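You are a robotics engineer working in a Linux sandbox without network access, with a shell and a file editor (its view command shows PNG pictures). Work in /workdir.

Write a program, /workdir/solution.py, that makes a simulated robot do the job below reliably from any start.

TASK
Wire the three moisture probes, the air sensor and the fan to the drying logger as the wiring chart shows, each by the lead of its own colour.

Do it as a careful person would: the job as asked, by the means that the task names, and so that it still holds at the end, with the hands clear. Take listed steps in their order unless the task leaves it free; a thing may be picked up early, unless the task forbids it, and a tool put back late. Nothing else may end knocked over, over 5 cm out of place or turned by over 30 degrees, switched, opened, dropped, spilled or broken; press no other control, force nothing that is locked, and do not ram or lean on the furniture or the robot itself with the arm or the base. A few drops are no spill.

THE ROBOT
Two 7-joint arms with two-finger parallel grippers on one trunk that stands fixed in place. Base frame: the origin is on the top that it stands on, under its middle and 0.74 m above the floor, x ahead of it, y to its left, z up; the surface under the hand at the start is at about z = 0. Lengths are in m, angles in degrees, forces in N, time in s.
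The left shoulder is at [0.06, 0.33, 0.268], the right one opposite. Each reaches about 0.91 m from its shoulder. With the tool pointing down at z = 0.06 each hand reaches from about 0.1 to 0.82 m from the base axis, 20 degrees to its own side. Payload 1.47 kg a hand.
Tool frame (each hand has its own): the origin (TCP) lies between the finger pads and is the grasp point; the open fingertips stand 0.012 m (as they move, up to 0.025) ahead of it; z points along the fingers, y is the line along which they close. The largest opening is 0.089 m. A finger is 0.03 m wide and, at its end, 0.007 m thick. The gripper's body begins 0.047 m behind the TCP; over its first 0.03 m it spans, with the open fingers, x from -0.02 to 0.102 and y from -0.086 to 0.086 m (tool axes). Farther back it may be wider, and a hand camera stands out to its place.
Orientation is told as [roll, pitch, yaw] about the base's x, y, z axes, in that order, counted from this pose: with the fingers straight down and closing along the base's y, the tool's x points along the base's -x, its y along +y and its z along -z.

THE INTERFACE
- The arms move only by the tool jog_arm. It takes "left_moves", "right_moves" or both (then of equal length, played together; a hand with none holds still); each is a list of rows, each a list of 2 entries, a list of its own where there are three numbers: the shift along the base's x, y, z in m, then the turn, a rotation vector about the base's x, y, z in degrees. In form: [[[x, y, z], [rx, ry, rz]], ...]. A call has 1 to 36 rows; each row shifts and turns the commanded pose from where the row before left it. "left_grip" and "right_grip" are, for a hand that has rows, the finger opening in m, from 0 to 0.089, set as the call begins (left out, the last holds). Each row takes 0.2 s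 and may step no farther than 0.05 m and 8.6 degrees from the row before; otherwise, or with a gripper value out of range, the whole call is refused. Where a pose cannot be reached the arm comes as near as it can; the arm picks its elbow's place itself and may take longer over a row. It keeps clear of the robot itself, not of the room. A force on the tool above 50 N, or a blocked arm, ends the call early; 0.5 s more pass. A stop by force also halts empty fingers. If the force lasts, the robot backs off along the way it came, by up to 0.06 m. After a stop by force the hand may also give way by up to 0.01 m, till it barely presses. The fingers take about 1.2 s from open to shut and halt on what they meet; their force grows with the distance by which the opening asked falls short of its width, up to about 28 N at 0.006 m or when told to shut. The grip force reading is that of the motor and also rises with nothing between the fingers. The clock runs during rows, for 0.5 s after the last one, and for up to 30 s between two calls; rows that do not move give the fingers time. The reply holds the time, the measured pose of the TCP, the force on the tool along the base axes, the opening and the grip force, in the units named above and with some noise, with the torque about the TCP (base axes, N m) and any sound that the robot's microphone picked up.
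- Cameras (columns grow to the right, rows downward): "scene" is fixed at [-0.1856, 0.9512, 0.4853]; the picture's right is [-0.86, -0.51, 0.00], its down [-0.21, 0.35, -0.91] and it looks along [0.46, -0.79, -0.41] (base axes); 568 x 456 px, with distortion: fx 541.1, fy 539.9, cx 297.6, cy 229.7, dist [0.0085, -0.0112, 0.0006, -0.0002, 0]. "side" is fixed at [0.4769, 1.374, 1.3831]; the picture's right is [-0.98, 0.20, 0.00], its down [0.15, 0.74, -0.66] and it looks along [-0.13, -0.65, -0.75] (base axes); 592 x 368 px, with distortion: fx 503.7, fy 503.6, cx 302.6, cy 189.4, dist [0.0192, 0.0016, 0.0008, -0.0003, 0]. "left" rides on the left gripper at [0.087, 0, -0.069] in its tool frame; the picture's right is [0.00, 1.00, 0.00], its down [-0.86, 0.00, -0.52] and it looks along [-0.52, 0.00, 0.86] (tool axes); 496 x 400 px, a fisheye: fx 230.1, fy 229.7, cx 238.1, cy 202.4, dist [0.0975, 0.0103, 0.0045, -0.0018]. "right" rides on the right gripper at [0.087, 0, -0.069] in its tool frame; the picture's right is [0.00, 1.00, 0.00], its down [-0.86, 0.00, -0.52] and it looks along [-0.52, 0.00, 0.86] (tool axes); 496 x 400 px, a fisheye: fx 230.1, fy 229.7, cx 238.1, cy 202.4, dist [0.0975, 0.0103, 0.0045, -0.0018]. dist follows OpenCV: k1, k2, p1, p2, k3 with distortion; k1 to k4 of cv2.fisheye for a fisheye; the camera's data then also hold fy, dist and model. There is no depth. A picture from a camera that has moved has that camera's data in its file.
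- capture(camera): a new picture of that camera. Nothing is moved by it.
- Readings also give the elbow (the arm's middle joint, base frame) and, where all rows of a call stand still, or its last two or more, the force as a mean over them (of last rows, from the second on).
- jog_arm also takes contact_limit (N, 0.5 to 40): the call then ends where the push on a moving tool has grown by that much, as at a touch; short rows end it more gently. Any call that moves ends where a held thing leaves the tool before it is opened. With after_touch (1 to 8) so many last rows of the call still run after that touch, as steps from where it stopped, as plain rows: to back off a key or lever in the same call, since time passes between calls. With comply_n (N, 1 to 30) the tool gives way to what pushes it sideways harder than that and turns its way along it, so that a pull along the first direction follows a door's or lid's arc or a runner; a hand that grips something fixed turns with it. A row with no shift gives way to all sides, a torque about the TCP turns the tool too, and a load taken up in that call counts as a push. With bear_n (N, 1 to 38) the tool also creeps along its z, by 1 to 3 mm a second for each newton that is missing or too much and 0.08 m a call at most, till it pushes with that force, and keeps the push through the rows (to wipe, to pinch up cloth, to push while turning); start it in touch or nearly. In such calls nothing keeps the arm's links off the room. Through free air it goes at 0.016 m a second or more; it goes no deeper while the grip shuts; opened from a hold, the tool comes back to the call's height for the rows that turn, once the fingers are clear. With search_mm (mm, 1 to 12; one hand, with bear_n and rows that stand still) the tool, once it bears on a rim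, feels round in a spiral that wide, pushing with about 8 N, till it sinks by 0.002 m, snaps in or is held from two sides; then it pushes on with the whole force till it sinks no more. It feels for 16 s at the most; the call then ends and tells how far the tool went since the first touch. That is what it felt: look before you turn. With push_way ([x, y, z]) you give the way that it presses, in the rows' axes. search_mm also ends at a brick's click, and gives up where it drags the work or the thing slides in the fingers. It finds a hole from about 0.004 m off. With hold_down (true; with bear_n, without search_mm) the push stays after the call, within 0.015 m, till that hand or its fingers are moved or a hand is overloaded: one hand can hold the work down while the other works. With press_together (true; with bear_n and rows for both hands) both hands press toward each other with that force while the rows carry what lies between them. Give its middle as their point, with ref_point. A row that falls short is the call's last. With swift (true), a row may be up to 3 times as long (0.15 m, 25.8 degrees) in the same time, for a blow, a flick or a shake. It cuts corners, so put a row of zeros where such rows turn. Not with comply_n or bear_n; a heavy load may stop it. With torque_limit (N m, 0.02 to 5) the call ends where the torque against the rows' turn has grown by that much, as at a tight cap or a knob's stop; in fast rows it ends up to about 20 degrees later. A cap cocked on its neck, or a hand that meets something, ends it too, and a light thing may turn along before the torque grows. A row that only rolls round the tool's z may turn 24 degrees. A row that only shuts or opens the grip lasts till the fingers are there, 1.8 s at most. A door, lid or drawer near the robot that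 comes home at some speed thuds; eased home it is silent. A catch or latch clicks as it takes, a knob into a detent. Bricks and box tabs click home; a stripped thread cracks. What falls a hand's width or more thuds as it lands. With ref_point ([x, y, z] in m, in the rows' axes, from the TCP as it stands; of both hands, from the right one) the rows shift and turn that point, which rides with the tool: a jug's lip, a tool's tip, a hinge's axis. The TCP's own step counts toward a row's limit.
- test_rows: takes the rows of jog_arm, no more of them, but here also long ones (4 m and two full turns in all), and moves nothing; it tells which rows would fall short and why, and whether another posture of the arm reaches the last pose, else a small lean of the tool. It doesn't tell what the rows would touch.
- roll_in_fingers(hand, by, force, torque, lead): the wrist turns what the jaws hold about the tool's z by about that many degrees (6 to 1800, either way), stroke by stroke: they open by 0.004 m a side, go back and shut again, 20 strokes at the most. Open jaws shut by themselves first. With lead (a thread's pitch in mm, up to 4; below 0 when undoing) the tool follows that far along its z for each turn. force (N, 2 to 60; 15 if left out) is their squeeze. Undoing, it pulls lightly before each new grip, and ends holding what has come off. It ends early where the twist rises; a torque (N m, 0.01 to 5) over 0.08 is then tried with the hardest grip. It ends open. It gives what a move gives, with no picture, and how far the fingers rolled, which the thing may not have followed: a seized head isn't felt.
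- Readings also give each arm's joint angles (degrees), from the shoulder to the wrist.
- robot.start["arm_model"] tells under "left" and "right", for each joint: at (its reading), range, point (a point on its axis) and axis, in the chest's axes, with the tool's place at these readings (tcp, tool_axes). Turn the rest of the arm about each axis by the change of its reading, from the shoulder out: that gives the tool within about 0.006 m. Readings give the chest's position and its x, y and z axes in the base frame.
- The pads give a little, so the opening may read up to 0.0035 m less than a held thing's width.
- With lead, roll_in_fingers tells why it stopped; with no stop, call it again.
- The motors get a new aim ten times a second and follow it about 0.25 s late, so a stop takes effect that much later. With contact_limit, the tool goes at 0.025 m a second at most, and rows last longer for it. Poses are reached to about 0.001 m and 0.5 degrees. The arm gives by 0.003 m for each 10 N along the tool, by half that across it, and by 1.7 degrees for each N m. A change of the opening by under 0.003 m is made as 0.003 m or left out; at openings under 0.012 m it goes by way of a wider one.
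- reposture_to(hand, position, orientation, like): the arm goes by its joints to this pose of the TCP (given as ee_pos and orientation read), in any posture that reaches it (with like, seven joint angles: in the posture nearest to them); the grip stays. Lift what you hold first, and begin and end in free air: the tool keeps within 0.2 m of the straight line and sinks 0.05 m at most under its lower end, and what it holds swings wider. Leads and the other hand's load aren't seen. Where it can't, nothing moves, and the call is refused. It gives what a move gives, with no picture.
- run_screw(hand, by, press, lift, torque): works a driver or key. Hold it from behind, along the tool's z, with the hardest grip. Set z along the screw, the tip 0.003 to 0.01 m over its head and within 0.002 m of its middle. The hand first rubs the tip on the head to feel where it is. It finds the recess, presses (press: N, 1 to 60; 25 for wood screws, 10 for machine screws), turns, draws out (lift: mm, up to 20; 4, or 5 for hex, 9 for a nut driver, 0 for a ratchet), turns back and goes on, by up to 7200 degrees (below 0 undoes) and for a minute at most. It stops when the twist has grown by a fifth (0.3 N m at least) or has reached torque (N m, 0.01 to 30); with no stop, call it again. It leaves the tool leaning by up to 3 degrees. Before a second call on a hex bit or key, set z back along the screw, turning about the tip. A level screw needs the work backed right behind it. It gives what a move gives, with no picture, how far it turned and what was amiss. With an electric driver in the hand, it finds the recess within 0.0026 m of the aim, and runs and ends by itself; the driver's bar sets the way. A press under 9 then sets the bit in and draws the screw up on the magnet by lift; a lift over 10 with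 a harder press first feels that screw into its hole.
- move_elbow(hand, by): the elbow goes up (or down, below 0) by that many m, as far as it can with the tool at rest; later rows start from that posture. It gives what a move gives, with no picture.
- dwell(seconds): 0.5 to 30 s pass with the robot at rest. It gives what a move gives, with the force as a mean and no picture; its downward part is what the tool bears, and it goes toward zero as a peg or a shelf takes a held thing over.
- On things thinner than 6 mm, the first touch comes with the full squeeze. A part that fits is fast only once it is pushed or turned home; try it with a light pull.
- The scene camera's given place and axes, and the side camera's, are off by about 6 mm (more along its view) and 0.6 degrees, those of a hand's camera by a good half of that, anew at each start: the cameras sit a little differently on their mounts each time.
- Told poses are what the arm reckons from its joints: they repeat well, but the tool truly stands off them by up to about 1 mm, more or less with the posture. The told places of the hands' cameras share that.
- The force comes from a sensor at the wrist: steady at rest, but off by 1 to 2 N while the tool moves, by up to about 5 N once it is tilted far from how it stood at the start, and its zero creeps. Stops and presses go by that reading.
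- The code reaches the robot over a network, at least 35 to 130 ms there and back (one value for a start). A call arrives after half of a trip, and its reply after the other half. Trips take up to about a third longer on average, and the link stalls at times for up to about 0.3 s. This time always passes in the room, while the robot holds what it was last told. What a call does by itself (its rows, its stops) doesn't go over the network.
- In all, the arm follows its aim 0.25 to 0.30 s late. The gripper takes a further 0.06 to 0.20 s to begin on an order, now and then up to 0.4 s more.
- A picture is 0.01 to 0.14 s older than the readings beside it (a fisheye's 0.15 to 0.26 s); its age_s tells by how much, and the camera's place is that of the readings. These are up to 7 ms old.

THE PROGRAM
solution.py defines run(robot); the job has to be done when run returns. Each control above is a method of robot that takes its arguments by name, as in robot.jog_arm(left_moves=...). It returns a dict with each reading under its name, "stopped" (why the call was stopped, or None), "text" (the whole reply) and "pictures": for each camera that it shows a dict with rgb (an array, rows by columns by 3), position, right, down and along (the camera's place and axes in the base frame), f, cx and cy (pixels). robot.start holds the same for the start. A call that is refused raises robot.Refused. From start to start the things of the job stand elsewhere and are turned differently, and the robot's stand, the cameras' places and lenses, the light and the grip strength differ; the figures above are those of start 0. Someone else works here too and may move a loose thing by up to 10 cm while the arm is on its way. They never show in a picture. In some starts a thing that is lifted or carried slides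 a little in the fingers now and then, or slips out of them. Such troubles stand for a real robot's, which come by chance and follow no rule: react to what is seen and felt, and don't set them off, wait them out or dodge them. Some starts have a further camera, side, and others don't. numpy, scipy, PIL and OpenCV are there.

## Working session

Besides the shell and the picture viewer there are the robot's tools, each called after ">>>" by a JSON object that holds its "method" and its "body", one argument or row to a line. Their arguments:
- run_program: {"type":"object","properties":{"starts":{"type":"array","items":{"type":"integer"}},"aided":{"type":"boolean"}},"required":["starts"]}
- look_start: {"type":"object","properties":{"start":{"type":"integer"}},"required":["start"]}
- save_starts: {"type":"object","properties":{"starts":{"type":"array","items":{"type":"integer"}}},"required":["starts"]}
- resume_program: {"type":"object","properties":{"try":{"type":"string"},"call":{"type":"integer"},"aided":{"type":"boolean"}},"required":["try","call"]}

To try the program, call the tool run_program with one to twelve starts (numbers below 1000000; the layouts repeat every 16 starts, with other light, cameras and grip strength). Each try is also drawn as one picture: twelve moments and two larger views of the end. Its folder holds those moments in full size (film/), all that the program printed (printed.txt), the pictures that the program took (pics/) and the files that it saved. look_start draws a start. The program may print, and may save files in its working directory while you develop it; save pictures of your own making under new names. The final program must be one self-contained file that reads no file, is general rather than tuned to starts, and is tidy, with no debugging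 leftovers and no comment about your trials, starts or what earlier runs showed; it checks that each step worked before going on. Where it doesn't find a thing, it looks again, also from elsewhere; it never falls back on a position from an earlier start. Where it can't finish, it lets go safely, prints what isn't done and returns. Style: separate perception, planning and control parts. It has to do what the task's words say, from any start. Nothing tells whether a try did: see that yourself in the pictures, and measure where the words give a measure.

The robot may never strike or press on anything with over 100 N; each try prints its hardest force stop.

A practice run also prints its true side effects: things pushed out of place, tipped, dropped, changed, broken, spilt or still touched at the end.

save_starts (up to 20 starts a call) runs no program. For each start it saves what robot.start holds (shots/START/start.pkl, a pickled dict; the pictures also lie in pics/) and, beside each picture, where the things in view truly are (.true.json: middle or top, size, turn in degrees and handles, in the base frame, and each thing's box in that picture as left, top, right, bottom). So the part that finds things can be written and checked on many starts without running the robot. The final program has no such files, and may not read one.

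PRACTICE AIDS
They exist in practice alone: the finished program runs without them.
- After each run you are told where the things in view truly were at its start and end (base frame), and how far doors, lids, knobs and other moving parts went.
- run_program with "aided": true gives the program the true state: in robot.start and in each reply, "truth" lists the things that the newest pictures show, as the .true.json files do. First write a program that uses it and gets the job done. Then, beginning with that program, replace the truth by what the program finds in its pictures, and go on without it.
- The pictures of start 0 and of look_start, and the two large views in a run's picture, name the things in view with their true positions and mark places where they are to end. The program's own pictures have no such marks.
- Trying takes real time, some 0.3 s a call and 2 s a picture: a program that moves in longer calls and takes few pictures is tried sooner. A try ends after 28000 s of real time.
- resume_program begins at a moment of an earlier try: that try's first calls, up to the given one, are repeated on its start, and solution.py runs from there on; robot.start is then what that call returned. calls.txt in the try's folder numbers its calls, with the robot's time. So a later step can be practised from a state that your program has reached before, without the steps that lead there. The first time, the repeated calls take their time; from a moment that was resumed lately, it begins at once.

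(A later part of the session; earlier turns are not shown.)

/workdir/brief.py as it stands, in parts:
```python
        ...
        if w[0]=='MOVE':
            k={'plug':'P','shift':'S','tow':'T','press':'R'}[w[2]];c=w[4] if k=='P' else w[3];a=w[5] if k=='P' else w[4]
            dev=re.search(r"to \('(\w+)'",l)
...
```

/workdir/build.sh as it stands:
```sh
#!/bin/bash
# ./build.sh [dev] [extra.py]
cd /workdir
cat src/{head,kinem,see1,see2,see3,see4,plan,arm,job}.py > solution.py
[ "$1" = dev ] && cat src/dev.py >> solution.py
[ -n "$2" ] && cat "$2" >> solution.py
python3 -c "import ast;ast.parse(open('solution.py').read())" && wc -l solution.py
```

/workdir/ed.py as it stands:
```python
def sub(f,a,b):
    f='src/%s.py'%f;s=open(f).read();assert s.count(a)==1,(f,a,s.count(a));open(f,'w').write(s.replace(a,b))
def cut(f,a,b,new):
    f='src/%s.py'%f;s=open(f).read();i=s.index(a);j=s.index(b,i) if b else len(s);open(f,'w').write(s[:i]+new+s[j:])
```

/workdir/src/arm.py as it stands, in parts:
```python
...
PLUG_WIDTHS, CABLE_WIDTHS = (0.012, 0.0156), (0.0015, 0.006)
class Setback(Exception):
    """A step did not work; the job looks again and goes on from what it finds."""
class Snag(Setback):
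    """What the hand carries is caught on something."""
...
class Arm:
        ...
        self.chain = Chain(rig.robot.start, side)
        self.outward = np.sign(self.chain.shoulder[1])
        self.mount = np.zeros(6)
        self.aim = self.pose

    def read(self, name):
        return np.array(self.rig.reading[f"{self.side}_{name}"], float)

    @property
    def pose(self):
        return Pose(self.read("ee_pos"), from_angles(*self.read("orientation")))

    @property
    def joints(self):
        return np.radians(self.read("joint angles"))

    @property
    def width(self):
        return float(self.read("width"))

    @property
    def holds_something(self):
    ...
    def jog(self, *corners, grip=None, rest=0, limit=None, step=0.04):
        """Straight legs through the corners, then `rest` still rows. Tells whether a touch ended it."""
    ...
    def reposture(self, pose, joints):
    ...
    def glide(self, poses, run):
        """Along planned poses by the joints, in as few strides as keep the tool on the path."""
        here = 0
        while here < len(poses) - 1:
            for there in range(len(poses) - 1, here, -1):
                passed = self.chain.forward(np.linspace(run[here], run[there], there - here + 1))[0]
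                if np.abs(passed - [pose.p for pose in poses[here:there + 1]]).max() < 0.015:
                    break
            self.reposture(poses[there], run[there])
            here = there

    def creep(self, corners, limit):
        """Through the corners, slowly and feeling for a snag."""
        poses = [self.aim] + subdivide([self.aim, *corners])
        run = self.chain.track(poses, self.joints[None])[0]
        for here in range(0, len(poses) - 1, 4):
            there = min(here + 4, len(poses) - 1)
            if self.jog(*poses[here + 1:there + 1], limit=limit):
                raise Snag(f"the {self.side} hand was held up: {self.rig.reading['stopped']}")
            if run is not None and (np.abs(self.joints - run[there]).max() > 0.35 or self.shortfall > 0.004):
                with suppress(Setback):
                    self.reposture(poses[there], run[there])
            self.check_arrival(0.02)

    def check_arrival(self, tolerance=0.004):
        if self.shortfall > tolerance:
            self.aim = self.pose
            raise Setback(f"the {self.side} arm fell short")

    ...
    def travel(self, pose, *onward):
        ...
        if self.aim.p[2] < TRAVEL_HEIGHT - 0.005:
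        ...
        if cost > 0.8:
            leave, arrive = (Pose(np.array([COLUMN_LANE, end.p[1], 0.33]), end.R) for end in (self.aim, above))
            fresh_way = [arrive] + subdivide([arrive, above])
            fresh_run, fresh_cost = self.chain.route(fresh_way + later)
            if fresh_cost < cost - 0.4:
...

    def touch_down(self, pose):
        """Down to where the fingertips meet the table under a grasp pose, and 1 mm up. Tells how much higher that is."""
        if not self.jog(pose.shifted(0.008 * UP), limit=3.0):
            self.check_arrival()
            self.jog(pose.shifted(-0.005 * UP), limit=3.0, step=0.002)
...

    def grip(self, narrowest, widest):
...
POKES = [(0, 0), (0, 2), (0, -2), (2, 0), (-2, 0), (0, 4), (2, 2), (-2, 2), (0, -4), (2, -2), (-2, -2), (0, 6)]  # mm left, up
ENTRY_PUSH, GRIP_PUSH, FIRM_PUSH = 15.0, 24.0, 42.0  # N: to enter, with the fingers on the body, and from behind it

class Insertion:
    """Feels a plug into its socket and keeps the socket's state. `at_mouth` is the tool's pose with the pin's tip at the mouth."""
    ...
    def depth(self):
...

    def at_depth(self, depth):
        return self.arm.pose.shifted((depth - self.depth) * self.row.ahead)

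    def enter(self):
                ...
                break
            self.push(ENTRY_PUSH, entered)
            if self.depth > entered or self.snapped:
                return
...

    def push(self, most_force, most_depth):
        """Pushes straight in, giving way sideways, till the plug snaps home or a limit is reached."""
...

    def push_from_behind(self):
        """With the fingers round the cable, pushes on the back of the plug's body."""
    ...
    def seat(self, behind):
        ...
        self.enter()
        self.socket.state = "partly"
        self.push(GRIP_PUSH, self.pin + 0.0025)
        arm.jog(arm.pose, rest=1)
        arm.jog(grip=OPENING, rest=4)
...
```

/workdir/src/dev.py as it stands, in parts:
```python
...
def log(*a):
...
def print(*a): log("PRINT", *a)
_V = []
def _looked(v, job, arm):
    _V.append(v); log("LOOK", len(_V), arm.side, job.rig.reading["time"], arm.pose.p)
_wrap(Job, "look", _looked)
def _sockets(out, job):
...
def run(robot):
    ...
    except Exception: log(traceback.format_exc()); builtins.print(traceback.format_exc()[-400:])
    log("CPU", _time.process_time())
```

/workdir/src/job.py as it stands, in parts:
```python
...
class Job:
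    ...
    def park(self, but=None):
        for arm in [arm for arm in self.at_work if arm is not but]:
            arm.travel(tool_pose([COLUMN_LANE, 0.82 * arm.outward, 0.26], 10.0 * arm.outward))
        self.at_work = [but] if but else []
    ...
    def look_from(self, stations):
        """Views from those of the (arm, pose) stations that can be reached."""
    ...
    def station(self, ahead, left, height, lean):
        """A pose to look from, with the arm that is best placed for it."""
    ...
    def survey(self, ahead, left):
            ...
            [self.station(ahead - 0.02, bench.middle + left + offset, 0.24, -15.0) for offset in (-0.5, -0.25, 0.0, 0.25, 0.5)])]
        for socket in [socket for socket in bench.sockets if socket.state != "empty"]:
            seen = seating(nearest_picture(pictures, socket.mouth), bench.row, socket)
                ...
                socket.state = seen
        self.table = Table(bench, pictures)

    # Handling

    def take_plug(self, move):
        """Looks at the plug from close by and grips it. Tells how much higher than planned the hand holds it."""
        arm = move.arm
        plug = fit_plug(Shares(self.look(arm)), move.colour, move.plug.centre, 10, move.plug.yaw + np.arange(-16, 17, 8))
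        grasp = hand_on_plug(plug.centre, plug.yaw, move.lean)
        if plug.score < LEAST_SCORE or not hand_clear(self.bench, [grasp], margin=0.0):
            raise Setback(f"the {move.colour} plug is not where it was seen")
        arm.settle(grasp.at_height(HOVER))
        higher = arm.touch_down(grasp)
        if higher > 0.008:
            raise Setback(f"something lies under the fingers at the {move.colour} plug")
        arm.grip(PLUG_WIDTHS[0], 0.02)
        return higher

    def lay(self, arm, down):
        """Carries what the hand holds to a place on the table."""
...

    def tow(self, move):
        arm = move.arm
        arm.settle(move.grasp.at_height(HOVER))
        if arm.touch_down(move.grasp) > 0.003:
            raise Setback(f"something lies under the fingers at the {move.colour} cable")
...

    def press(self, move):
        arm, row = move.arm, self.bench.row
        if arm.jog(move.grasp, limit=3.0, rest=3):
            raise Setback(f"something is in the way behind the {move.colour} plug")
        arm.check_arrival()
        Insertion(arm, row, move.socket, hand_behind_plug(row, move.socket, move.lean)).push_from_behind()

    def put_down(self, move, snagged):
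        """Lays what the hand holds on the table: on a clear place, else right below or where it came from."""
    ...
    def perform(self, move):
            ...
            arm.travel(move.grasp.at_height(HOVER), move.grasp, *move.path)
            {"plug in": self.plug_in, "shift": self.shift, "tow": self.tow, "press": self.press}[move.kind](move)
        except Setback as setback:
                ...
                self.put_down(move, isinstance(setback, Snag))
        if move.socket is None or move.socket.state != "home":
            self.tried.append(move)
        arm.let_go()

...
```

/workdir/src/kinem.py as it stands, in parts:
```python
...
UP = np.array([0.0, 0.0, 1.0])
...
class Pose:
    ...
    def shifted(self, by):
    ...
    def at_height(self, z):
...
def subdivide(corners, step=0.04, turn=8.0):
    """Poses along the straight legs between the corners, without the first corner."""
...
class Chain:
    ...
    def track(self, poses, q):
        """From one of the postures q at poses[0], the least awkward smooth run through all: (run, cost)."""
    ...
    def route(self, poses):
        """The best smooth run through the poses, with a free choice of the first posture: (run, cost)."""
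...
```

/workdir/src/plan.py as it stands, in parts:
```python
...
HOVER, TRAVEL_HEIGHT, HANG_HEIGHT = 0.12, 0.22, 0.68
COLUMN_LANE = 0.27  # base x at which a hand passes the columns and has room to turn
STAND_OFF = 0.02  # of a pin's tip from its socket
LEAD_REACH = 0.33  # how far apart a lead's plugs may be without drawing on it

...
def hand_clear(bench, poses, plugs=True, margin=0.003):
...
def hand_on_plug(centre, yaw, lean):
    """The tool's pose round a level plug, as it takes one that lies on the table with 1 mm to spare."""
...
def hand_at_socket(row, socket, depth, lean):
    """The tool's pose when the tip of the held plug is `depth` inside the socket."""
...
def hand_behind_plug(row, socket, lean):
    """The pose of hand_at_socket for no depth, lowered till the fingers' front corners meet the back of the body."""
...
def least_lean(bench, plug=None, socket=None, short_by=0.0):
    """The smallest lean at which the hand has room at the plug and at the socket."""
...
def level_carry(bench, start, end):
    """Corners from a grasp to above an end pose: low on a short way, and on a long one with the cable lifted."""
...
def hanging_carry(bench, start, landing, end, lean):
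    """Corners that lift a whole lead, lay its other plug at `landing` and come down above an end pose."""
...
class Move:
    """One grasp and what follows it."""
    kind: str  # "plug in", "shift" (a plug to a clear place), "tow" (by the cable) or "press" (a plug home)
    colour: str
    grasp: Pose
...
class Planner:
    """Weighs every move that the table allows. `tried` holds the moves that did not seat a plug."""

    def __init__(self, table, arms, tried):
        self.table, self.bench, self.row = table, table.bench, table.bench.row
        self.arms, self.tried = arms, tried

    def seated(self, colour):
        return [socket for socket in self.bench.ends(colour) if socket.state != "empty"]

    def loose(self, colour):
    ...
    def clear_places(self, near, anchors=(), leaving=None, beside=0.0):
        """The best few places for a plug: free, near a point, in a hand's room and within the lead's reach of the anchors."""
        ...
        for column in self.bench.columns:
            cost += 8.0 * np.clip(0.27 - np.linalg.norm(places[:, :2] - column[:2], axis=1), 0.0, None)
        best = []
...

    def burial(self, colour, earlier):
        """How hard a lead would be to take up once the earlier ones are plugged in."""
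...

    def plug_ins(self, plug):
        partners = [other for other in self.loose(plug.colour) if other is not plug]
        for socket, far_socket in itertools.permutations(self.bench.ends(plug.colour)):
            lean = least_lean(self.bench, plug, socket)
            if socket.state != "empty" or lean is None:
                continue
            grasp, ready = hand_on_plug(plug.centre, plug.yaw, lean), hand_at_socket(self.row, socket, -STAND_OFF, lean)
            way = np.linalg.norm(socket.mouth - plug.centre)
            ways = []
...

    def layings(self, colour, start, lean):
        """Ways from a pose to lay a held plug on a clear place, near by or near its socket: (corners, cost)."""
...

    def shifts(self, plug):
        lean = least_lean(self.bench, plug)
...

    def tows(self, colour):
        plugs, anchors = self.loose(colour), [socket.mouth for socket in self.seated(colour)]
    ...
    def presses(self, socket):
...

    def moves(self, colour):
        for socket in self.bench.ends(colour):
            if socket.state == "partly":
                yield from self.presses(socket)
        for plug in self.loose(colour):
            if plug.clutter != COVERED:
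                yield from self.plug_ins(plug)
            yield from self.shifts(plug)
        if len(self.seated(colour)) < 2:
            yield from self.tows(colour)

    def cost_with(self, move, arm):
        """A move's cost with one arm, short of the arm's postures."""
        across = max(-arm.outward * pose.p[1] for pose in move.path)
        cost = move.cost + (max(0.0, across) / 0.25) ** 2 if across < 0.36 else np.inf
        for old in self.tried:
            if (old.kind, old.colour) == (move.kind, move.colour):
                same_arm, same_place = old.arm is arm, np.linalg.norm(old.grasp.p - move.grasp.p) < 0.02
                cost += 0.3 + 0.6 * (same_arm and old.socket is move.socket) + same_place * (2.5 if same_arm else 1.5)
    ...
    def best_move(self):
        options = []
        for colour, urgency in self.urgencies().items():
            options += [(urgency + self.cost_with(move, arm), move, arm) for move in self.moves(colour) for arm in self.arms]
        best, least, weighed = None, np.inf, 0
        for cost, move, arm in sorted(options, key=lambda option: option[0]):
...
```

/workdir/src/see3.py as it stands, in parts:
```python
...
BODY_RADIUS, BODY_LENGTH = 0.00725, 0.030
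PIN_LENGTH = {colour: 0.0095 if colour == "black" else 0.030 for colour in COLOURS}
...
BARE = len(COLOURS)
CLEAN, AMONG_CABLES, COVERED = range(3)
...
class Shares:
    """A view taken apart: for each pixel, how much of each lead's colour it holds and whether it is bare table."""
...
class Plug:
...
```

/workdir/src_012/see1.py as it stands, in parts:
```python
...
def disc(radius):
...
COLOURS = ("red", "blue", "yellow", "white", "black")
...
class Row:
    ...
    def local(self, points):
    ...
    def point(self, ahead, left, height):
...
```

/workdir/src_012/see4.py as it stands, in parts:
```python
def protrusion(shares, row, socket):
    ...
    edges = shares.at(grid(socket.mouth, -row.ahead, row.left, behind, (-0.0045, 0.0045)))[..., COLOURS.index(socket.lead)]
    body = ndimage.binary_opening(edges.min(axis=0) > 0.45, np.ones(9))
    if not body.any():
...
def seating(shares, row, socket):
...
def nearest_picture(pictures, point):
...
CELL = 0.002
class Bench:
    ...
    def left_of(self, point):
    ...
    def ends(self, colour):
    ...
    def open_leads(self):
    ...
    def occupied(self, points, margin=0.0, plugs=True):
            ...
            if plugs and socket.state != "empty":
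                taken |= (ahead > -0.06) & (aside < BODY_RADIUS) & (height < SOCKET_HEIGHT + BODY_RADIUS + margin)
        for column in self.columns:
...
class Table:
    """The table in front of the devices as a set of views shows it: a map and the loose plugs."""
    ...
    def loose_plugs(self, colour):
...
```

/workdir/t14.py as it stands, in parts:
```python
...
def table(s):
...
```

```bash
cd /workdir && cp -r src src_013 && cat > e1.py <<'E'
from ed import *
# ---- perception
sub('see3',"body = ndimage.binary_opening(edges.min(axis=0) > 0.45, np.ones(9))",
 "body = ndimage.binary_opening(ndimage.binary_closing(edges.min(axis=0) > 0.45, np.ones(7)), np.ones(9))")
sub('see4',"(ahead > -0.06) & (aside","(ahead > -0.055 - margin) & (aside")
# ---- planning
sub('plan',"LEAD_REACH = 0.33 ","LEAD_REACH = 0.36 ")
sub('plan','''    kind: str  # "plug in", "shift" (a plug to a clear place), "tow" (by the cable) or "press" (a plug home)
''','''    kind: str  # "plug in", "press" (home), "unplug", "shift" (a plug), "stow" (a whole lead) or "tow" (by the cable)
''')
sub('plan','''`tried` holds the moves that did not seat a plug."""''','''`tried` holds the moves made so far."""''')
sub('plan','''        self.arms, self.tried = arms, tried
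''','''        self.arms, self.tried = arms, tried
        self.spans = {colour: sorted(self.bench.left_of(socket.mouth) for socket in self.bench.ends(colour)) for colour in COLOURS}
        self.wired = tuple(colour for colour in COLOURS if len(self.seated(colour)) == 2)
''')
sub('plan',"cost += 8.0 * np.clip(0.27 - ","cost += 25.0 * np.clip(0.26 - ")
cut('plan',"    def burial(self","    def layings(",'''    def depth(self, plug, earlier=()):
        """How deep a loose plug lies among cables, once the earlier leads are plugged in as well."""
        left = self.bench.left_of(plug.centre)
        return plug.clutter + any(self.spans[other][0] - 0.03 < left < self.spans[other][1] + 0.03 for other in self.wired + earlier)

    def burial(self, order):
        """How hard the leads would be to take up in this order."""
        cost = 0.0
        for k, colour in enumerate(order):
            depths = [self.depth(plug, order[:k]) for plug in self.loose(colour)] or [k / 2]
            cost += sum(depths) + 2.0 * min(depths)
        return cost

    def urgencies(self):
        """For each open lead, what it costs the whole job to plug it in first, and to stow it first."""
        leads, costs = self.bench.open_leads(), {}
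        for colour in leads:
            orders = list(itertools.permutations(set(leads) - {colour}))
            costs[colour] = np.array([min(self.burial((colour, *order)) for order in orders),
                                      min(map(self.burial, orders)) + self.burial((colour,)) + 1.0])
        least = np.min(list(costs.values()))
        return {colour: (-8.0, np.inf) if self.seated(colour) else cost - least for colour, cost in costs.items()}

    def plug_ins(self, plug, lean):
        grasp = hand_on_plug(plug.centre, plug.yaw, lean)
        partners = [other for other in self.loose(plug.colour) if other is not plug]
        for socket, far_socket in itertools.permutations(self.bench.ends(plug.colour)):
            ready = hand_at_socket(self.row, socket, -STAND_OFF, lean)
            if socket.state != "empty" or lean != least_lean(self.bench, plug, socket):
                continue
            ways = []
            if far_socket.state != "empty":
                ways.append((level_carry(self.bench, grasp, ready), 1.5 * plug.clutter))
            else:
                for landing, litter in self.clear_places(far_socket.mouth, [socket.mouth], plug.colour, 0.09):
                    ways.append((hanging_carry(self.bench, grasp, landing, ready, lean), 0.5 * litter + 1.5 * self.depth(plug)))
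                if partners and np.linalg.norm(partners[0].centre - socket.mouth) < LEAD_REACH:
                    ways.append((level_carry(self.bench, grasp, ready), 3.5 + 1.5 * self.depth(plug)))
            for path, cost in ways:
                if path:
                    cost += 0.3 * np.linalg.norm(socket.mouth - plug.centre) + lean / 100
                    yield Move("plug in", plug.colour, grasp, lean, path + [ready], cost, plug, socket)

    def stows(self, plug, lean):
        """Ways to lay a whole lead at a free end of the table, where the other leads will not bury it."""
        bench, grasp = self.bench, hand_on_plug(plug.centre, plug.yaw, lean)
        places, litter = self.table.litter(plug.colour)
        taken = [bench.left_of(other.centre) for colour in self.table.plugs if colour != plug.colour for other in self.loose(colour)]
        taken += itertools.chain(*self.spans.values())
        for edge, side in ((max(taken), 1), (min(taken), -1)):
            spots = [np.linalg.norm(places - self.row.point(-0.08, edge + side * gap, 0.0), axis=1).argmin() for gap in (0.09, 0.18)]
            landing, place = places[spots]
            down = hand_on_plug(place, self.row.yaw, lean)
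            path = hanging_carry(bench, grasp, landing, down, lean)
            if path and np.linalg.norm(place - landing) > 0.06:
                way_back = min(abs(bench.left_of(place) - left) for left in self.spans[plug.colour])
                cost = 8.0 * litter[spots].sum() + 2.0 * way_back + 1.5 * self.depth(plug)
                yield Move("stow", plug.colour, grasp, lean, path + [down], cost, plug)

''')
sub('plan','''    def plug_ins(self, plug, lean):
        grasp = hand_on_plug(plug.centre, plug.yaw, lean)
        partners = [other for other in self.loose(plug.colour) if other is not plug]
        for socket, far_socket in itertools.permutations(self.bench.ends(plug.colour)):
            ready = hand_at_socket(self.row, socket, -STAND_OFF, lean)
            if socket.state != "empty" or lean != least_lean(self.bench, plug, socket):
                continue
''','''    def plug_ins(self, plug):
        partners = [other for other in self.loose(plug.colour) if other is not plug]
        for socket, far_socket in itertools.permutations(self.bench.ends(plug.colour)):
            lean = least_lean(self.bench, plug, socket)
            if socket.state != "empty" or lean is None:
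                continue
            grasp, ready = hand_on_plug(plug.centre, plug.yaw, lean), hand_at_socket(self.row, socket, -STAND_OFF, lean)
''')
cut('plan',"    def shifts(self","    def tows(",'''    def shifts(self, plug, lean):
        grasp = hand_on_plug(plug.centre, plug.yaw, lean)
        for path, cost in self.layings(plug.colour, grasp, lean):
            yield Move("shift", plug.colour, grasp, lean, path, 2.8 + cost + 4.0 * (plug.clutter == COVERED), plug)

    def unpluggings(self, socket):
        """Ways to take a lead out again, so as to lift it by that end."""
        lean = least_lean(self.bench, socket=socket)
        if lean is not None:
            grasp, out = (hand_at_socket(self.row, socket, depth, lean) for depth in (PIN_LENGTH[socket.lead], -STAND_OFF))
            for place, litter in self.clear_places(socket.mouth, [socket.mouth]):
                down = hand_on_plug(place, self.row.yaw, lean)
                path = level_carry(self.bench, out, down)
                if path and hand_clear(self.bench, [down]):
                    yield Move("unplug", socket.lead, grasp, lean, [out, *path, down], 4.5 + 0.5 * litter, socket=socket)

''')
cut('plan',"    def moves(self","    def cost_with(",'''    def moves(self, colour):
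        seated = self.seated(colour)
        for socket in seated:
            if socket.state == "partly":
                yield from self.presses(socket)
            elif len(seated) == 1:
                yield from self.unpluggings(socket)
        for plug in self.loose(colour):
            lean = least_lean(self.bench, plug)
            if lean is not None:
                yield from self.shifts(plug, lean)
            if lean is not None and plug.clutter != COVERED:
                yield from self.plug_ins(plug)
                yield from self.stows(plug, lean)
        if len(seated) < 2:
            yield from self.tows(colour)

''')
sub('plan','''        for colour, urgency in self.urgencies().items():
            options += [(urgency + self.cost_with(move, arm), move, arm) for move in self.moves(colour) for arm in self.arms]
''','''        for colour, (plugging, stowing) in self.urgencies().items():
            options += [((stowing if move.kind == "stow" else plugging) + self.cost_with(move, arm), move, arm)
                        for move in self.moves(colour) for arm in self.arms]
''')
# ---- arms
sub('arm','''            self.reposture(poses[there], run[there])
            here = there
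''','''            try:
                self.reposture(poses[there], run[there])
            except Setback:
                if self.rig.reading["stopped"] or self.jog(*poses[here + 1:there + 1]):
                    raise
                self.check_arrival(0.02)
            here = there
''')
cut('arm',"    def creep(self","    def check_arrival",'''    def feel_along(self, poses, limit):
        """Through the poses, and on past any touch that leaves no force behind."""
        free = self.force
        for _ in range(3):
            if not self.jog(*poses, limit=limit):
                return
            self.jog(rest=3)
            if np.linalg.norm(self.force - free) > 0.6 * limit:
                break
            poses = poses[np.argmin([np.linalg.norm(pose.p - self.aim.p) for pose in poses]):]
        raise Snag(f"the {self.side} hand was held up")

    def creep(self, corners, limit):
        """Through the corners with something in the fingers, slowly and feeling for a snag."""
        poses = [self.aim] + subdivide([self.aim, *corners])
        run = self.chain.track(poses, self.joints[None])[0]
        for here in range(0, len(poses) - 1, 4):
            there = min(here + 4, len(poses) - 1)
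            self.feel_along(poses[here + 1:there + 1], limit)
            if not self.holds_something:
                raise Setback(f"the {self.side} hand lost its hold")
            if run is not None and (np.abs(self.joints - run[there]).max() > 0.35 or self.shortfall > 0.004):
                with suppress(Setback):
                    self.reposture(poses[there], run[there])
            self.check_arrival(0.02)

''')
sub('arm','''            leave, arrive = (Pose(np.array([COLUMN_LANE, end.p[1], 0.33]), end.R) for end in (self.aim, above))
''','''            leave, arrive = (Pose(np.array([COLUMN_LANE, self.outward * max(0.0, self.outward * end.p[1]), 0.33]), end.R)
                             for end in (self.aim, above))
''')
sub('arm','''        if not self.jog(pose.shifted(0.008 * UP), limit=3.0):
''','''        if not all(self.jog(pose.shifted(0.008 * UP), limit=3.0) for _ in range(3)):  # a cable gives way to a second push
''')
cut('arm',"POKES = ","ENTRY_PUSH",'''POKES = [(0, 0), (0, 2), (0, -2), (0, 4), (2, 1), (-2, 1), (2, -1), (-2, -1), (0, -4), (0, 6)]  # mm left, up
ROCKING = (0, -3, 3, -6, 6, 0)  # mm up
''')
sub('arm','''    def at_depth(self''','''    @property
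    def wedged(self):
        """Whether a push that went no further ended between the device's face and the socket's spring."""
        return not self.snapped and 0.008 < self.depth < self.pin - 0.012

    def at_depth(self''')
sub('arm','''            self.push(ENTRY_PUSH, entered)
''','''            self.work_in(ENTRY_PUSH, entered)
''')
sub('arm','''    def push_from_behind(self''','''    def work_in(self, most_force, most_depth):
        """Pushes the held plug in. One that hangs askew in the fingers wedges, and is rocked straight."""
        self.push(most_force, most_depth)
        for up in ROCKING:
            if self.depth > most_depth or not self.wedged:
                return
            self.arm.jog(self.arm.aim.at_height(self.at_mouth.p[2] + up / 1000), limit=10.0, step=0.001)
            self.push(most_force, most_depth)

    def push_from_behind(self''')
sub('arm','''        self.socket.state = "partly"
        self.push(GRIP_PUSH, self.pin + 0.0025)
''','''        self.work_in(GRIP_PUSH, self.pin + 0.0025)
        if self.wedged:
            arm.jog(self.at_depth(-STAND_OFF), step=0.002)
            raise Setback(f"the {self.socket.lead} plug wedged in its socket")
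        self.socket.state = "partly"
''')
# ---- job
sub('job',"0.82 * arm.outward, 0.26]","0.8 * arm.outward, 0.4]")
cut('job',"        for socket in [socket for socket in bench.sockets if socket.state","    # Handling",'''        self.table = Table(bench, pictures)
        for socket in [socket for socket in bench.sockets if socket.state != "empty"]:
            seen = seating(nearest_picture(pictures, socket.mouth), bench.row, socket)
            if seen != "home" and self.may_be_out(socket):
                for view in self.look_from([self.station(-0.02, bench.left_of(socket.mouth), TRAVEL_HEIGHT, -15.0)]):
                    seen = seating(Shares(view), bench.row, socket)
                if seen != "home":
                    socket.state = seen
                    self.table = Table(bench, pictures)

    def may_be_out(self, socket):
        """Other cables can hide a plug that snapped home, so it takes a second sign to doubt it."""
        free_ends = sum(end.state == "empty" for end in self.bench.ends(socket.lead))
        return (socket.state != "home" or any("pop" in sound for sound in self.rig.sounds)
                or len(self.table.loose_plugs(socket.lead)) > free_ends)

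''')
sub('job','''    def tow(self, move):''','''    def stow(self, move):
        self.take_plug(move)
        move.arm.creep([move.arm.aim.at_height(HOVER), *move.path[1:-1]], 5.0)
        move.arm.touch_down(move.path[-1])

    def unplug(self, move):
        arm = move.arm
        self.reach_socket(move)
        arm.grip(*PLUG_WIDTHS)
        if arm.jog(move.path[0], step=0.002, rest=3) or arm.width < PLUG_WIDTHS[0]:
            raise Setback(f"the {move.colour} plug did not come out")
        move.socket.state = "empty"
        self.lay(arm, move.path[-1])

    def tow(self, move):''')
sub('job',"arm.touch_down(move.grasp) > 0.003","arm.touch_down(move.grasp) > 0.01")
cut('job',"    def press(self","    def put_down",'''    def press(self, move):
        self.reach_socket(move)
        row = self.bench.row
        Insertion(move.arm, row, move.socket, hand_behind_plug(row, move.socket, move.lean)).push_from_behind()

''')
sub('job','''    def lay(self, arm''','''    def reach_socket(self, move):
        if all(move.arm.jog(move.grasp, limit=3.0, rest=3) for _ in range(2)):
            raise Setback(f"something is in the way at the {move.colour} lead's socket")
        move.arm.check_arrival()

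    def lay(self, arm''')
sub('job','''{"plug in": self.plug_in, "shift": self.shift, "tow": self.tow, "press": self.press}[move.kind](move)''',
'''{"plug in": self.plug_in, "press": self.press, "unplug": self.unplug,
             "shift": self.shift, "stow": self.stow, "tow": self.tow}[move.kind](move)''')
sub('job','''        if move.socket is None or move.socket.state != "home":
            self.tried.append(move)
''','''        self.tried.append(move)
''')
sub('dev','''_V = []
def _looked(v, job, arm):
    _V.append(v); log("LOOK", len(_V), arm.side,''','''_V = [0]
def _looked(v, job, arm):
    _V[0] += 1; log("LOOK", _V[0], arm.side,''')
sub('dev','''log("CPU", _time.process_time())''','''log("CPU", _time.process_time(), "MB", __import__("resource").getrusage(0).ru_maxrss // 1024)''')
E
python3 e1.py && sed -i "s/'press':'R'}/'press':'R','stow':'W','unplug':'U'}/" brief.py && ./build.sh dev && grep -h CPU runs/013*/log.txt
cat > t20.py <<'E'
# offline order of moves, with the table's map updated roughly
import sys;L=sys.argv[1:];sys.argv=sys.argv[:1]
from t15 import *
for s in map(int,L):
    tb=table(s);t0=time.time();out=[];b=tb.bench;tried=[]
    rel=lambda p:b.left_of(p)-b.middle
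    def erase(c):
        m=cv2.dilate(tb.layers[...,COLOURS.index(c)],disc(3))>.3;tb.layers[m]=0;tb.layers[m,BARE]=1
    def draw(c,pts):
        m=np.zeros(tb.layers.shape[:2],np.uint8)
        cv2.polylines(m,[np.array([[(rel(p)+.66)/CELL,(b.row.local(p)[0]+.32)/CELL] for p in pts]).astype(np.int32)],False,1,3)
        tb.layers[m>0]=0;tb.layers[m>0,COLOURS.index(c)]=1
    back=lambda p,d:p-d*b.row.ahead
    for k in range(16):
        if not b.open_leads():break
        m=Planner(tb,arms,tried).best_move()
        if m is None:out.append('None');break
        h=m.grasp.at_height(HOVER);rc=m.arm.chain.route([h]+subdivide([h,m.grasp,*m.path],.06,12.))[1]
        H=max(c.p[2] for c in m.path)>.6;c=m.colour;tried.append(m)
        land=np.r_[m.path[3].p[:2]-[.04,0],BODY_RADIUS] if H else None
        out.append('%s:%s/%s%s%s(%.1f+%.1f)'%(c[:3],m.kind[:2],m.arm.side[0],'' if not m.socket else '>'+m.socket.device[0].upper(),'H%.2f'%rel(land) if H else '',Planner(tb,arms,[]).cost_with(m,m.arm),rc))
        rest=[p for p in tb.plugs[c] if p is not m.plug][:1]
        if H:rest=[Plug(c,land,0.,1.)];erase(c)
        if m.kind=='plug in':
            m.socket.state='home';tb.plugs[c]=rest
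            if all(e.state=='home' for e in b.ends(c)):
                p,q=[e.mouth for e in b.ends(c)];d=(.62-np.linalg.norm(p-q))/2.6+.03;del tb.plugs[c]
                draw(c,[p,back(p,.06),back(.8*p+.2*q,d),back((p+q)/2,d*.5),back(.2*p+.8*q,d),back(q,.06),q])
        else:
            p=np.r_[m.path[-1].p[:2]+[.004,0],BODY_RADIUS];tb.plugs[c]=rest+[Plug(c,p,0.,1.)]
            if H:draw(c,[p,back(p,.14),back((p+land)/2,.05),back(land,.14),land])
    print(s,*out,round(time.time()-t0),flush=True)
E
(python3 t20.py 0 1 2 3 4 5 6 7 > tmp/a.txt 2>&1 & python3 t20.py 8 9 10 11 12 13 14 15 > tmp/b.txt 2>&1; wait); cat tmp/a.txt tmp/b.txt
```

```text
0 bla:pl/l>L(0.4+0.3) bla:pl/r>B(0.3+0.2) whi:pl/l>L(0.7+0.6) whi:pl/l>W(0.3+0.9) blu:pl/l>B(0.5+0.1) blu:pl/l>L(0.1+0.7) red:pl/l>L(0.5+0.1) red:pl/l>R(0.1+0.9) yel:to/r(6.3+0.7) yel:pl/r>LH-0.25(2.1+1.3) yel:pl/l>Y(0.2+0.6) 13
1 red:pl/l>L(0.7+0.1) red:pl/l>R(0.5+0.6) whi:pl/l>L(0.8+0.2) whi:pl/r>W(1.2+1.3) blu:pl/l>B(0.5+0.6) blu:pl/l>L(0.3+1.6) bla:pl/r>L(0.3+0.1) bla:pl/r>B(0.3+1.7) yel:pl/r>L(1.0+0.7) yel:pl/r>Y(0.7+0.4) 13
2 whi:pl/r>L(0.7+0.5) whi:pl/r>W(0.2+0.7) blu:pl/l>B(0.5+0.2) blu:pl/r>L(0.1+0.2) red:pl/r>L(0.5+0.8) red:pl/r>R(0.2+0.7) yel:pl/r>L(1.1+0.5) yel:pl/r>Y(0.1+0.6) bla:pl/r>L(0.5+0.2) bla:pl/r>B(0.3+1.4) 14
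3 bla:pl/r>L(0.3+0.1) bla:pl/r>B(0.3+0.5) whi:pl/r>L(0.6+0.1) whi:pl/r>W(0.5+1.1) blu:pl/l>B(0.5+0.1) blu:pl/l>L(0.1+1.1) red:pl/r>L(0.6+0.1) red:pl/l>R(0.6+0.3) yel:pl/r>LH-0.26(1.6+1.7) yel:pl/r>Y(0.3+1.0) 11
4 yel:pl/r>L(0.8+0.2) yel:pl/l>Y(1.5+0.9) bla:pl/r>L(0.4+0.1) bla:pl/r>B(0.3+0.7) whi:pl/l>L(0.7+0.1) whi:pl/r>W(1.1+1.2) blu:pl/l>B(0.5+0.6) blu:pl/l>L(0.1+0.9) red:pl/r>L(0.5+0.1) red:pl/l>R(0.1+0.6) 10
5 whi:pl/r>L(0.7+0.5) whi:pl/r>W(0.2+0.6) blu:pl/l>B(0.5+0.1) blu:pl/r>L(0.5+0.3) bla:pl/r>L(0.5+0.3) bla:pl/r>B(0.3+2.7) red:pl/r>LH0.28(1.3+0.5) red:pl/l>R(0.1+0.1) yel:pl/r>L(1.1+0.5) yel:pl/r>Y(0.1+0.9) 13
6 bla:pl/r>L(0.3+0.1) bla:to/r(6.6+0.7) red:pl/l>LH0.18(1.0+0.4) red:pl/l>R(0.1+0.6) bla:to/l(7.0+0.2) yel:pl/r>L(1.1+1.0) yel:pl/r>Y(1.0+0.8) bla:to/r(6.8+0.3) bla:to/l(7.1+0.3) bla:to/r(6.9+0.3) bla:to/l(7.2+0.3) blu:pl/l>B(0.5+0.6) blu:pl/l>L(0.1+0.8) bla:to/r(6.8+0.2) bla:to/l(7.1+0.3) whi:pl/l>LH0.08(1.3+0.7) 28
7 bla:pl/l>LH-0.20(0.7+0.1) bla:pl/r>B(0.3+0.2) whi:pl/l>L(0.7+0.8) whi:pl/l>W(0.3+0.9) blu:pl/l>B(0.6+0.2) blu:pl/l>L(0.1+1.1) red:pl/l>LH0.34(0.6+1.0) red:pl/l>R(0.0+0.1) yel:pl/r>L(1.8+0.4) yel:pl/l>Y(0.4+1.0) 18
8 bla:pl/r>LH-0.19(0.7+0.6) bla:pl/r>B(0.3+1.2) whi:pl/l>L(0.7+0.1) whi:pl/r>W(1.3+0.9) red:pl/l>LH0.20(0.8+0.5) red:pl/l>R(0.1+0.7) blu:pl/l>B(0.5+0.6) blu:pl/l>L(0.2+0.8) yel:pl/r>YH0.01(1.4+1.0) yel:pl/l>L(0.0+0.1) 17
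9 bla:pl/l>L(0.3+0.1) bla:to/l(6.6+0.1) whi:pl/l>L(0.7+0.6) whi:pl/l>W(0.3+0.9) blu:pl/l>B(0.5+0.1) blu:pl/l>L(0.1+0.9) yel:pl/l>LH-0.24(1.2+0.2) yel:pl/l>Y(0.2+0.6) red:pl/l>LH-0.25(1.2+0.2) red:pl/l>R(0.2+0.9) bla:to/r(7.1+0.2) bla:to/l(7.0+0.1) bla:to/r(7.5+0.3) bla:to/l(7.0+0.8) bla:to/r(7.1+0.2) bla:to/l(7.1+0.1) 20
10 red:pl/l>L(0.4+0.2) red:pl/l>R(0.2+1.0) bla:pl/l>L(0.6+0.1) bla:pl/r>B(0.7+0.4) whi:pl/l>L(0.5+0.2) whi:pl/l>W(0.2+1.6) blu:pl/l>B(0.5+0.1) blu:pl/l>L(0.1+0.7) yel:pl/l>LH-0.23(1.3+0.3) yel:pl/l>Y(0.2+0.6) 10
11 bla:pl/r>L(0.5+0.6) bla:pl/r>B(0.3+2.8) whi:pl/r>L(0.8+0.2) whi:pl/r>W(0.3+0.8) blu:pl/l>B(0.5+0.2) blu:pl/l>L(0.3+0.7) red:pl/r>L(0.6+0.1) red:pl/r>R(0.7+0.6) yel:pl/r>L(1.8+0.9) yel:pl/r>Y(1.1+1.0) 15
12 bla:pl/r>L(0.2+0.1) bla:pl/r>B(0.3+0.8) whi:pl/r>L(0.5+0.1) whi:pl/r>W(0.6+0.6) blu:pl/l>B(0.4+0.6) blu:pl/l>L(0.1+0.9) red:pl/l>L(0.5+0.1) red:pl/l>R(0.1+0.6) yel:pl/r>L(1.2+0.9) yel:pl/r>Y(0.7+1.2) 12
13 bla:pl/l>LH-0.22(0.7+0.1) bla:pl/r>B(0.3+0.1) whi:pl/l>L(0.6+0.6) whi:pl/l>W(0.3+0.9) blu:pl/l>B(0.6+0.4) blu:pl/l>L(0.1+0.7) red:pl/l>L(0.6+0.4) red:pl/l>R(0.3+0.7) yel:pl/l>LH-0.23(1.3+0.3) yel:pl/l>Y(0.2+0.6) 11
14 bla:pl/r>B(0.7+0.4) bla:pl/r>L(0.1+2.0) whi:pl/r>L(0.7+0.5) whi:pl/r>W(0.2+0.6) blu:pl/r>B(0.6+0.1) blu:pl/r>L(0.3+0.2) red:pl/r>L(0.5+0.7) red:pl/r>R(0.2+0.6) yel:pl/r>LH-0.26(1.5+0.5) yel:pl/r>Y(0.1+0.9) 16
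15 bla:pl/r>L(0.4+0.1) bla:to/r(6.7+0.4) bla:to/l(7.0+0.2) bla:to/r(6.8+0.5) bla:to/l(7.1+0.2) red:pl/l>LH0.19(0.8+0.4) red:pl/l>R(0.1+0.7) yel:pl/r>LH-0.20(1.0+0.7) yel:pl/r>Y(0.7+0.4) bla:to/r(6.8+0.1) blu:pl/l>B(0.6+0.4) blu:pl/l>L(0.1+0.8) bla:to/l(7.1+0.3) whi:pl/l>L(0.8+0.1) whi:pl/r>W(1.3+1.4) bla:to/r(7.0+0.1) 22Traceback (most recent call last):
  File "/workdir/e1.py", line 3, in <module>
    sub('see3',"body = ndimage.binary_opening(edges.min(axis=0) > 0.45, np.ones(9))",
    ~~~^^^^^^^^^^^^^^^^^^^^^^^^^^^^^^^^^^^^^^^^^^^^^^^^^^^^^^^^^^^^^^^^^^^^^^^^^^^^^^
     "body = ndimage.binary_opening(ndimage.binary_closing(edges.min(axis=0) > 0.45, np.ones(7)), np.ones(9))")
     ^^^^^^^^^^^^^^^^^^^^^^^^^^^^^^^^^^^^^^^^^^^^^^^^^^^^^^^^^^^^^^^^^^^^^^^^^^^^^^^^^^^^^^^^^^^^^^^^^^^^^^^^^^
  File "/workdir/ed.py", line 2, in sub
    f='src/%s.py'%f;s=open(f).read();assert s.count(a)==1,(f,a,s.count(a));open(f,'w').write(s.replace(a,b))
                                            ^^^^^^^^^^^^^
AssertionError: ('src/see3.py', 'body = ndimage.binary_opening(edges.min(axis=0) > 0.45, np.ones(9))', 0)
```

```bash
cd /workdir && grep -n "^def protrusion\|^class Bench" src/*.py; sed -i "s/sub('see3',\"body/sub('see4',\"body/" e1.py; python3 e1.py && sed -i "s/'press':'R'}/'press':'R','stow':'W','unplug':'U'}/" brief.py && ./build.sh dev && grep -h CPU runs/013*/log.txt | tr '\n' ' ' && (python3 t20.py 0 1 2 3 4 5 6 7 > tmp/a.txt 2>&1 & python3 t20.py 8 9 10 11 12 13 14 15 > tmp/b.txt 2>&1; wait); cat tmp/a.txt tmp/b.txt
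```

```text
src/see4.py:3:def protrusion(shares, row, socket):
src/see4.py:32:class Bench:
1638 solution.py
CPU 150.374840008 CPU 137.746617868 CPU 151.297633507 CPU 133.714620567 CPU 192.191231431 CPU 224.501445736 CPU 138.218549895 CPU 125.940198906 0 red:st/lH0.49(0.4+0.8) bla:pl/l>LH-0.20(0.2+0.3) bla:pl/r>B(0.3+0.2) whi:pl/l>LH-0.20(0.4+0.6) whi:pl/l>W(0.2+0.1) blu:pl/l>BH0.38(0.3+0.3) blu:pl/l>L(0.1+0.6) red:pl/l>RH0.47(0.4+0.1) red:pl/l>L(0.1+0.7) yel:to/r(6.3+0.7) yel:pl/r>LH-0.23(1.3+1.6) yel:pl/l>Y(0.2+0.6) 23
1 whi:st/lH0.54(1.3+1.0) blu:pl/l>BH0.06(0.1+0.7) blu:pl/l>L(0.0+0.1) red:pl/r>LH-0.05(0.5+0.1) red:pl/l>R(0.2+0.6) yel:pl/r>LH-0.17(0.5+0.6) yel:pl/l>Y(0.6+0.3) bla:pl/r>LH-0.19(0.2+0.5) bla:pl/r>B(0.3+1.3) whi:pl/l>LH0.08(0.8+1.8) whi:pl/r>W(0.3+0.6) 25
2 whi:st/lH0.49(1.3+0.5) blu:pl/r>LH0.34(0.2+0.2) blu:pl/l>B(0.0+0.1) yel:pl/r>LH-0.32(0.5+0.6) yel:pl/r>Y(0.2+1.0) red:pl/r>LH0.35(0.2+1.0) red:pl/l>R(0.0+0.1) bla:pl/r>LH-0.32(0.2+0.3) bla:pl/r>B(0.3+0.1) whi:st/lH0.47(1.2+0.5) whi:sh/l(3.8+0.1) whi:pl/r>LH-0.25(0.9+1.9) whi:pl/r>W(0.2+0.5) 36
3 red:st/lH0.48(0.4+1.1) bla:pl/r>LH0.01(0.3+0.3) bla:pl/r>B(0.3+0.5) whi:pl/r>LH0.05(0.3+0.2) whi:pl/r>W(0.2+0.6) blu:pl/l>BH0.09(0.1+0.3) blu:pl/r>L(0.0+0.1) red:pl/l>RH0.04(0.2+0.8) red:pl/r>L(0.0+0.1) yel:st/rH-0.41(1.0+0.4) yel:pl/r>YH0.01(0.4+1.5) yel:pl/r>L(0.0+0.1) 25
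4 whi:st/rH-0.41(0.8+1.3) red:pl/l>LH0.19(0.2+0.5) red:pl/l>R(0.1+0.8) yel:pl/r>LH-0.17(0.4+0.5) yel:pl/l>Y(0.6+0.3) bla:pl/r>LH-0.19(0.2+0.5) bla:pl/r>B(0.3+1.3) blu:pl/l>BH0.55(0.4+0.7) blu:pl/l>L(0.1+0.9) whi:pl/r>LH-0.15(0.7+0.9) whi:pl/r>W(0.2+0.4) 34
5 bla:pl/r>LH-0.34(0.2+0.3) bla:pl/r>B(0.3+0.1) whi:pl/r>LH0.23(0.4+0.5) whi:pl/r>W(0.3+0.6) red:pl/r>LH0.24(0.2+0.5) red:pl/l>R(0.1+0.1) blu:pl/l>BH0.41(0.3+0.3) blu:pl/r>L(0.3+0.2) yel:st/rH-0.41(1.0+0.3) yel:st/rH-0.41(1.0+0.3) yel:pl/r>LH0.19(0.5+2.9) yel:pl/l>Y(0.3+0.2) 27
6 bla:pl/r>LH-0.18(0.4+0.4) bla:pl/r>B(0.3+0.9) whi:pl/l>LH0.15(0.4+0.4) whi:pl/r>W(0.6+0.6) red:pl/l>LH0.19(0.2+0.5) red:pl/l>R(0.1+0.8) blu:pl/l>BH0.47(0.4+0.8) blu:pl/l>L(0.1+0.9) yel:to/r(6.2+0.7) yel:st/rH-0.41(1.0+1.2) yel:pl/r>LH0.09(0.8+0.9) yel:pl/l>Y(0.1+0.4) 27
7 bla:pl/l>LH-0.20(0.2+0.1) bla:pl/r>B(0.3+0.2) whi:pl/l>WH-0.01(0.6+1.0) whi:pl/l>L(0.0+0.3) blu:pl/l>BH0.38(0.3+0.3) blu:pl/l>L(0.1+0.6) red:pl/l>LH0.35(0.1+1.0) red:pl/l>R(0.0+0.1) yel:pl/r>LH-0.23(1.5+0.5) yel:pl/l>Y(0.2+0.6) 17
8 bla:pl/r>LH-0.19(0.2+0.6) bla:pl/r>B(0.3+1.3) whi:pl/l>LH0.14(0.4+0.4) whi:pl/r>W(0.6+0.6) red:pl/l>LH0.19(0.2+0.5) red:pl/l>R(0.1+0.8) blu:pl/l>BH0.47(0.4+0.8) blu:pl/l>L(0.1+0.9) yel:pl/r>LH0.09(0.8+1.0) yel:pl/l>Y(0.1+0.4) 22
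9 whi:st/lH0.48(1.2+0.4) blu:pl/l>BH0.41(0.3+0.2) blu:pl/l>L(0.1+0.6) red:pl/l>LH-0.20(0.5+0.2) red:pl/l>R(0.2+0.9) bla:pl/l>LH-0.21(0.3+0.2) bla:pl/r>B(0.3+0.1) whi:pl/l>LH-0.15(0.7+2.1) whi:pl/l>W(0.2+0.1) yel:pl/l>YH0.01(1.9+0.7) yel:pl/l>L(0.0+0.7) 25
10 red:st/lH0.50(0.4+0.7) bla:pl/l>LH-0.22(0.2+0.1) bla:pl/r>B(0.3+0.1) whi:pl/l>LH-0.20(0.3+0.4) whi:pl/l>W(0.2+0.1) blu:pl/l>BH0.38(0.3+0.3) blu:pl/l>L(0.1+0.6) red:pl/l>RH0.47(0.4+0.2) red:pl/l>L(0.1+0.7) yel:pl/r>LH-0.23(1.3+0.4) yel:pl/l>Y(0.2+0.6) 20
11 red:st/lH0.53(0.7+0.9) whi:pl/r>LH0.17(0.4+0.3) whi:pl/r>W(0.3+0.7) blu:pl/l>BH0.17(0.2+0.3) blu:pl/r>L(0.0+0.1) red:pl/l>RH0.18(0.5+0.7) red:pl/r>L(0.1+0.1) yel:pl/r>LH-0.33(0.6+0.9) yel:pl/r>Y(0.2+1.0) bla:pl/r>LH-0.43(0.2+0.5) bla:pl/r>B(0.3+0.1) 28
12 red:st/lH0.48(0.4+1.9) bla:pl/r>LH-0.19(0.2+0.5) bla:pl/r>B(0.3+1.3) whi:pl/l>LH0.07(0.3+0.2) whi:pl/r>W(0.3+0.6) blu:pl/l>BH0.01(0.2+0.6) blu:pl/l>L(0.0+0.1) red:pl/l>RH0.55(0.5+0.4) red:pl/l>L(0.2+0.9) yel:pl/r>LH-0.26(1.2+1.0) yel:pl/r>Y(0.7+0.8) 26
13 red:st/lH0.47(0.4+0.8) bla:pl/l>LH-0.22(0.2+0.1) bla:pl/r>B(0.3+0.1) whi:pl/l>LH-0.20(0.4+0.6) whi:pl/l>W(0.2+0.1) blu:pl/l>BH0.38(0.3+0.3) blu:pl/l>L(0.1+0.6) red:pl/l>RH0.47(0.4+0.1) red:pl/l>L(0.1+0.7) yel:pl/r>LH-0.23(1.3+0.4) yel:pl/l>Y(0.2+0.6) 23
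14 blu:st/lH0.47(0.6+0.5) bla:pl/r>LH-0.29(0.2+0.5) bla:pl/r>B(0.3+0.1) whi:pl/r>LH0.21(0.4+0.6) whi:pl/r>W(0.3+0.6) red:pl/r>LH0.30(0.2+0.6) red:pl/l>R(0.0+0.1) blu:pl/l>BH0.41(0.3+0.3) blu:pl/r>L(0.3+0.2) yel:pl/r>LH-0.34(0.9+0.5) yel:pl/r>Y(0.2+1.0) 22
15 bla:pl/r>LH-0.19(0.2+0.5) bla:pl/r>B(0.3+1.3) whi:pl/l>LH0.15(0.4+0.4) whi:pl/r>W(0.6+0.6) red:pl/l>LH0.19(0.2+0.5) red:pl/l>R(0.1+0.8) blu:pl/l>BH0.47(0.4+0.8) blu:pl/l>L(0.1+0.9) yel:pl/r>LH0.09(0.8+1.0) yel:pl/l>Y(0.1+0.4) 18
```

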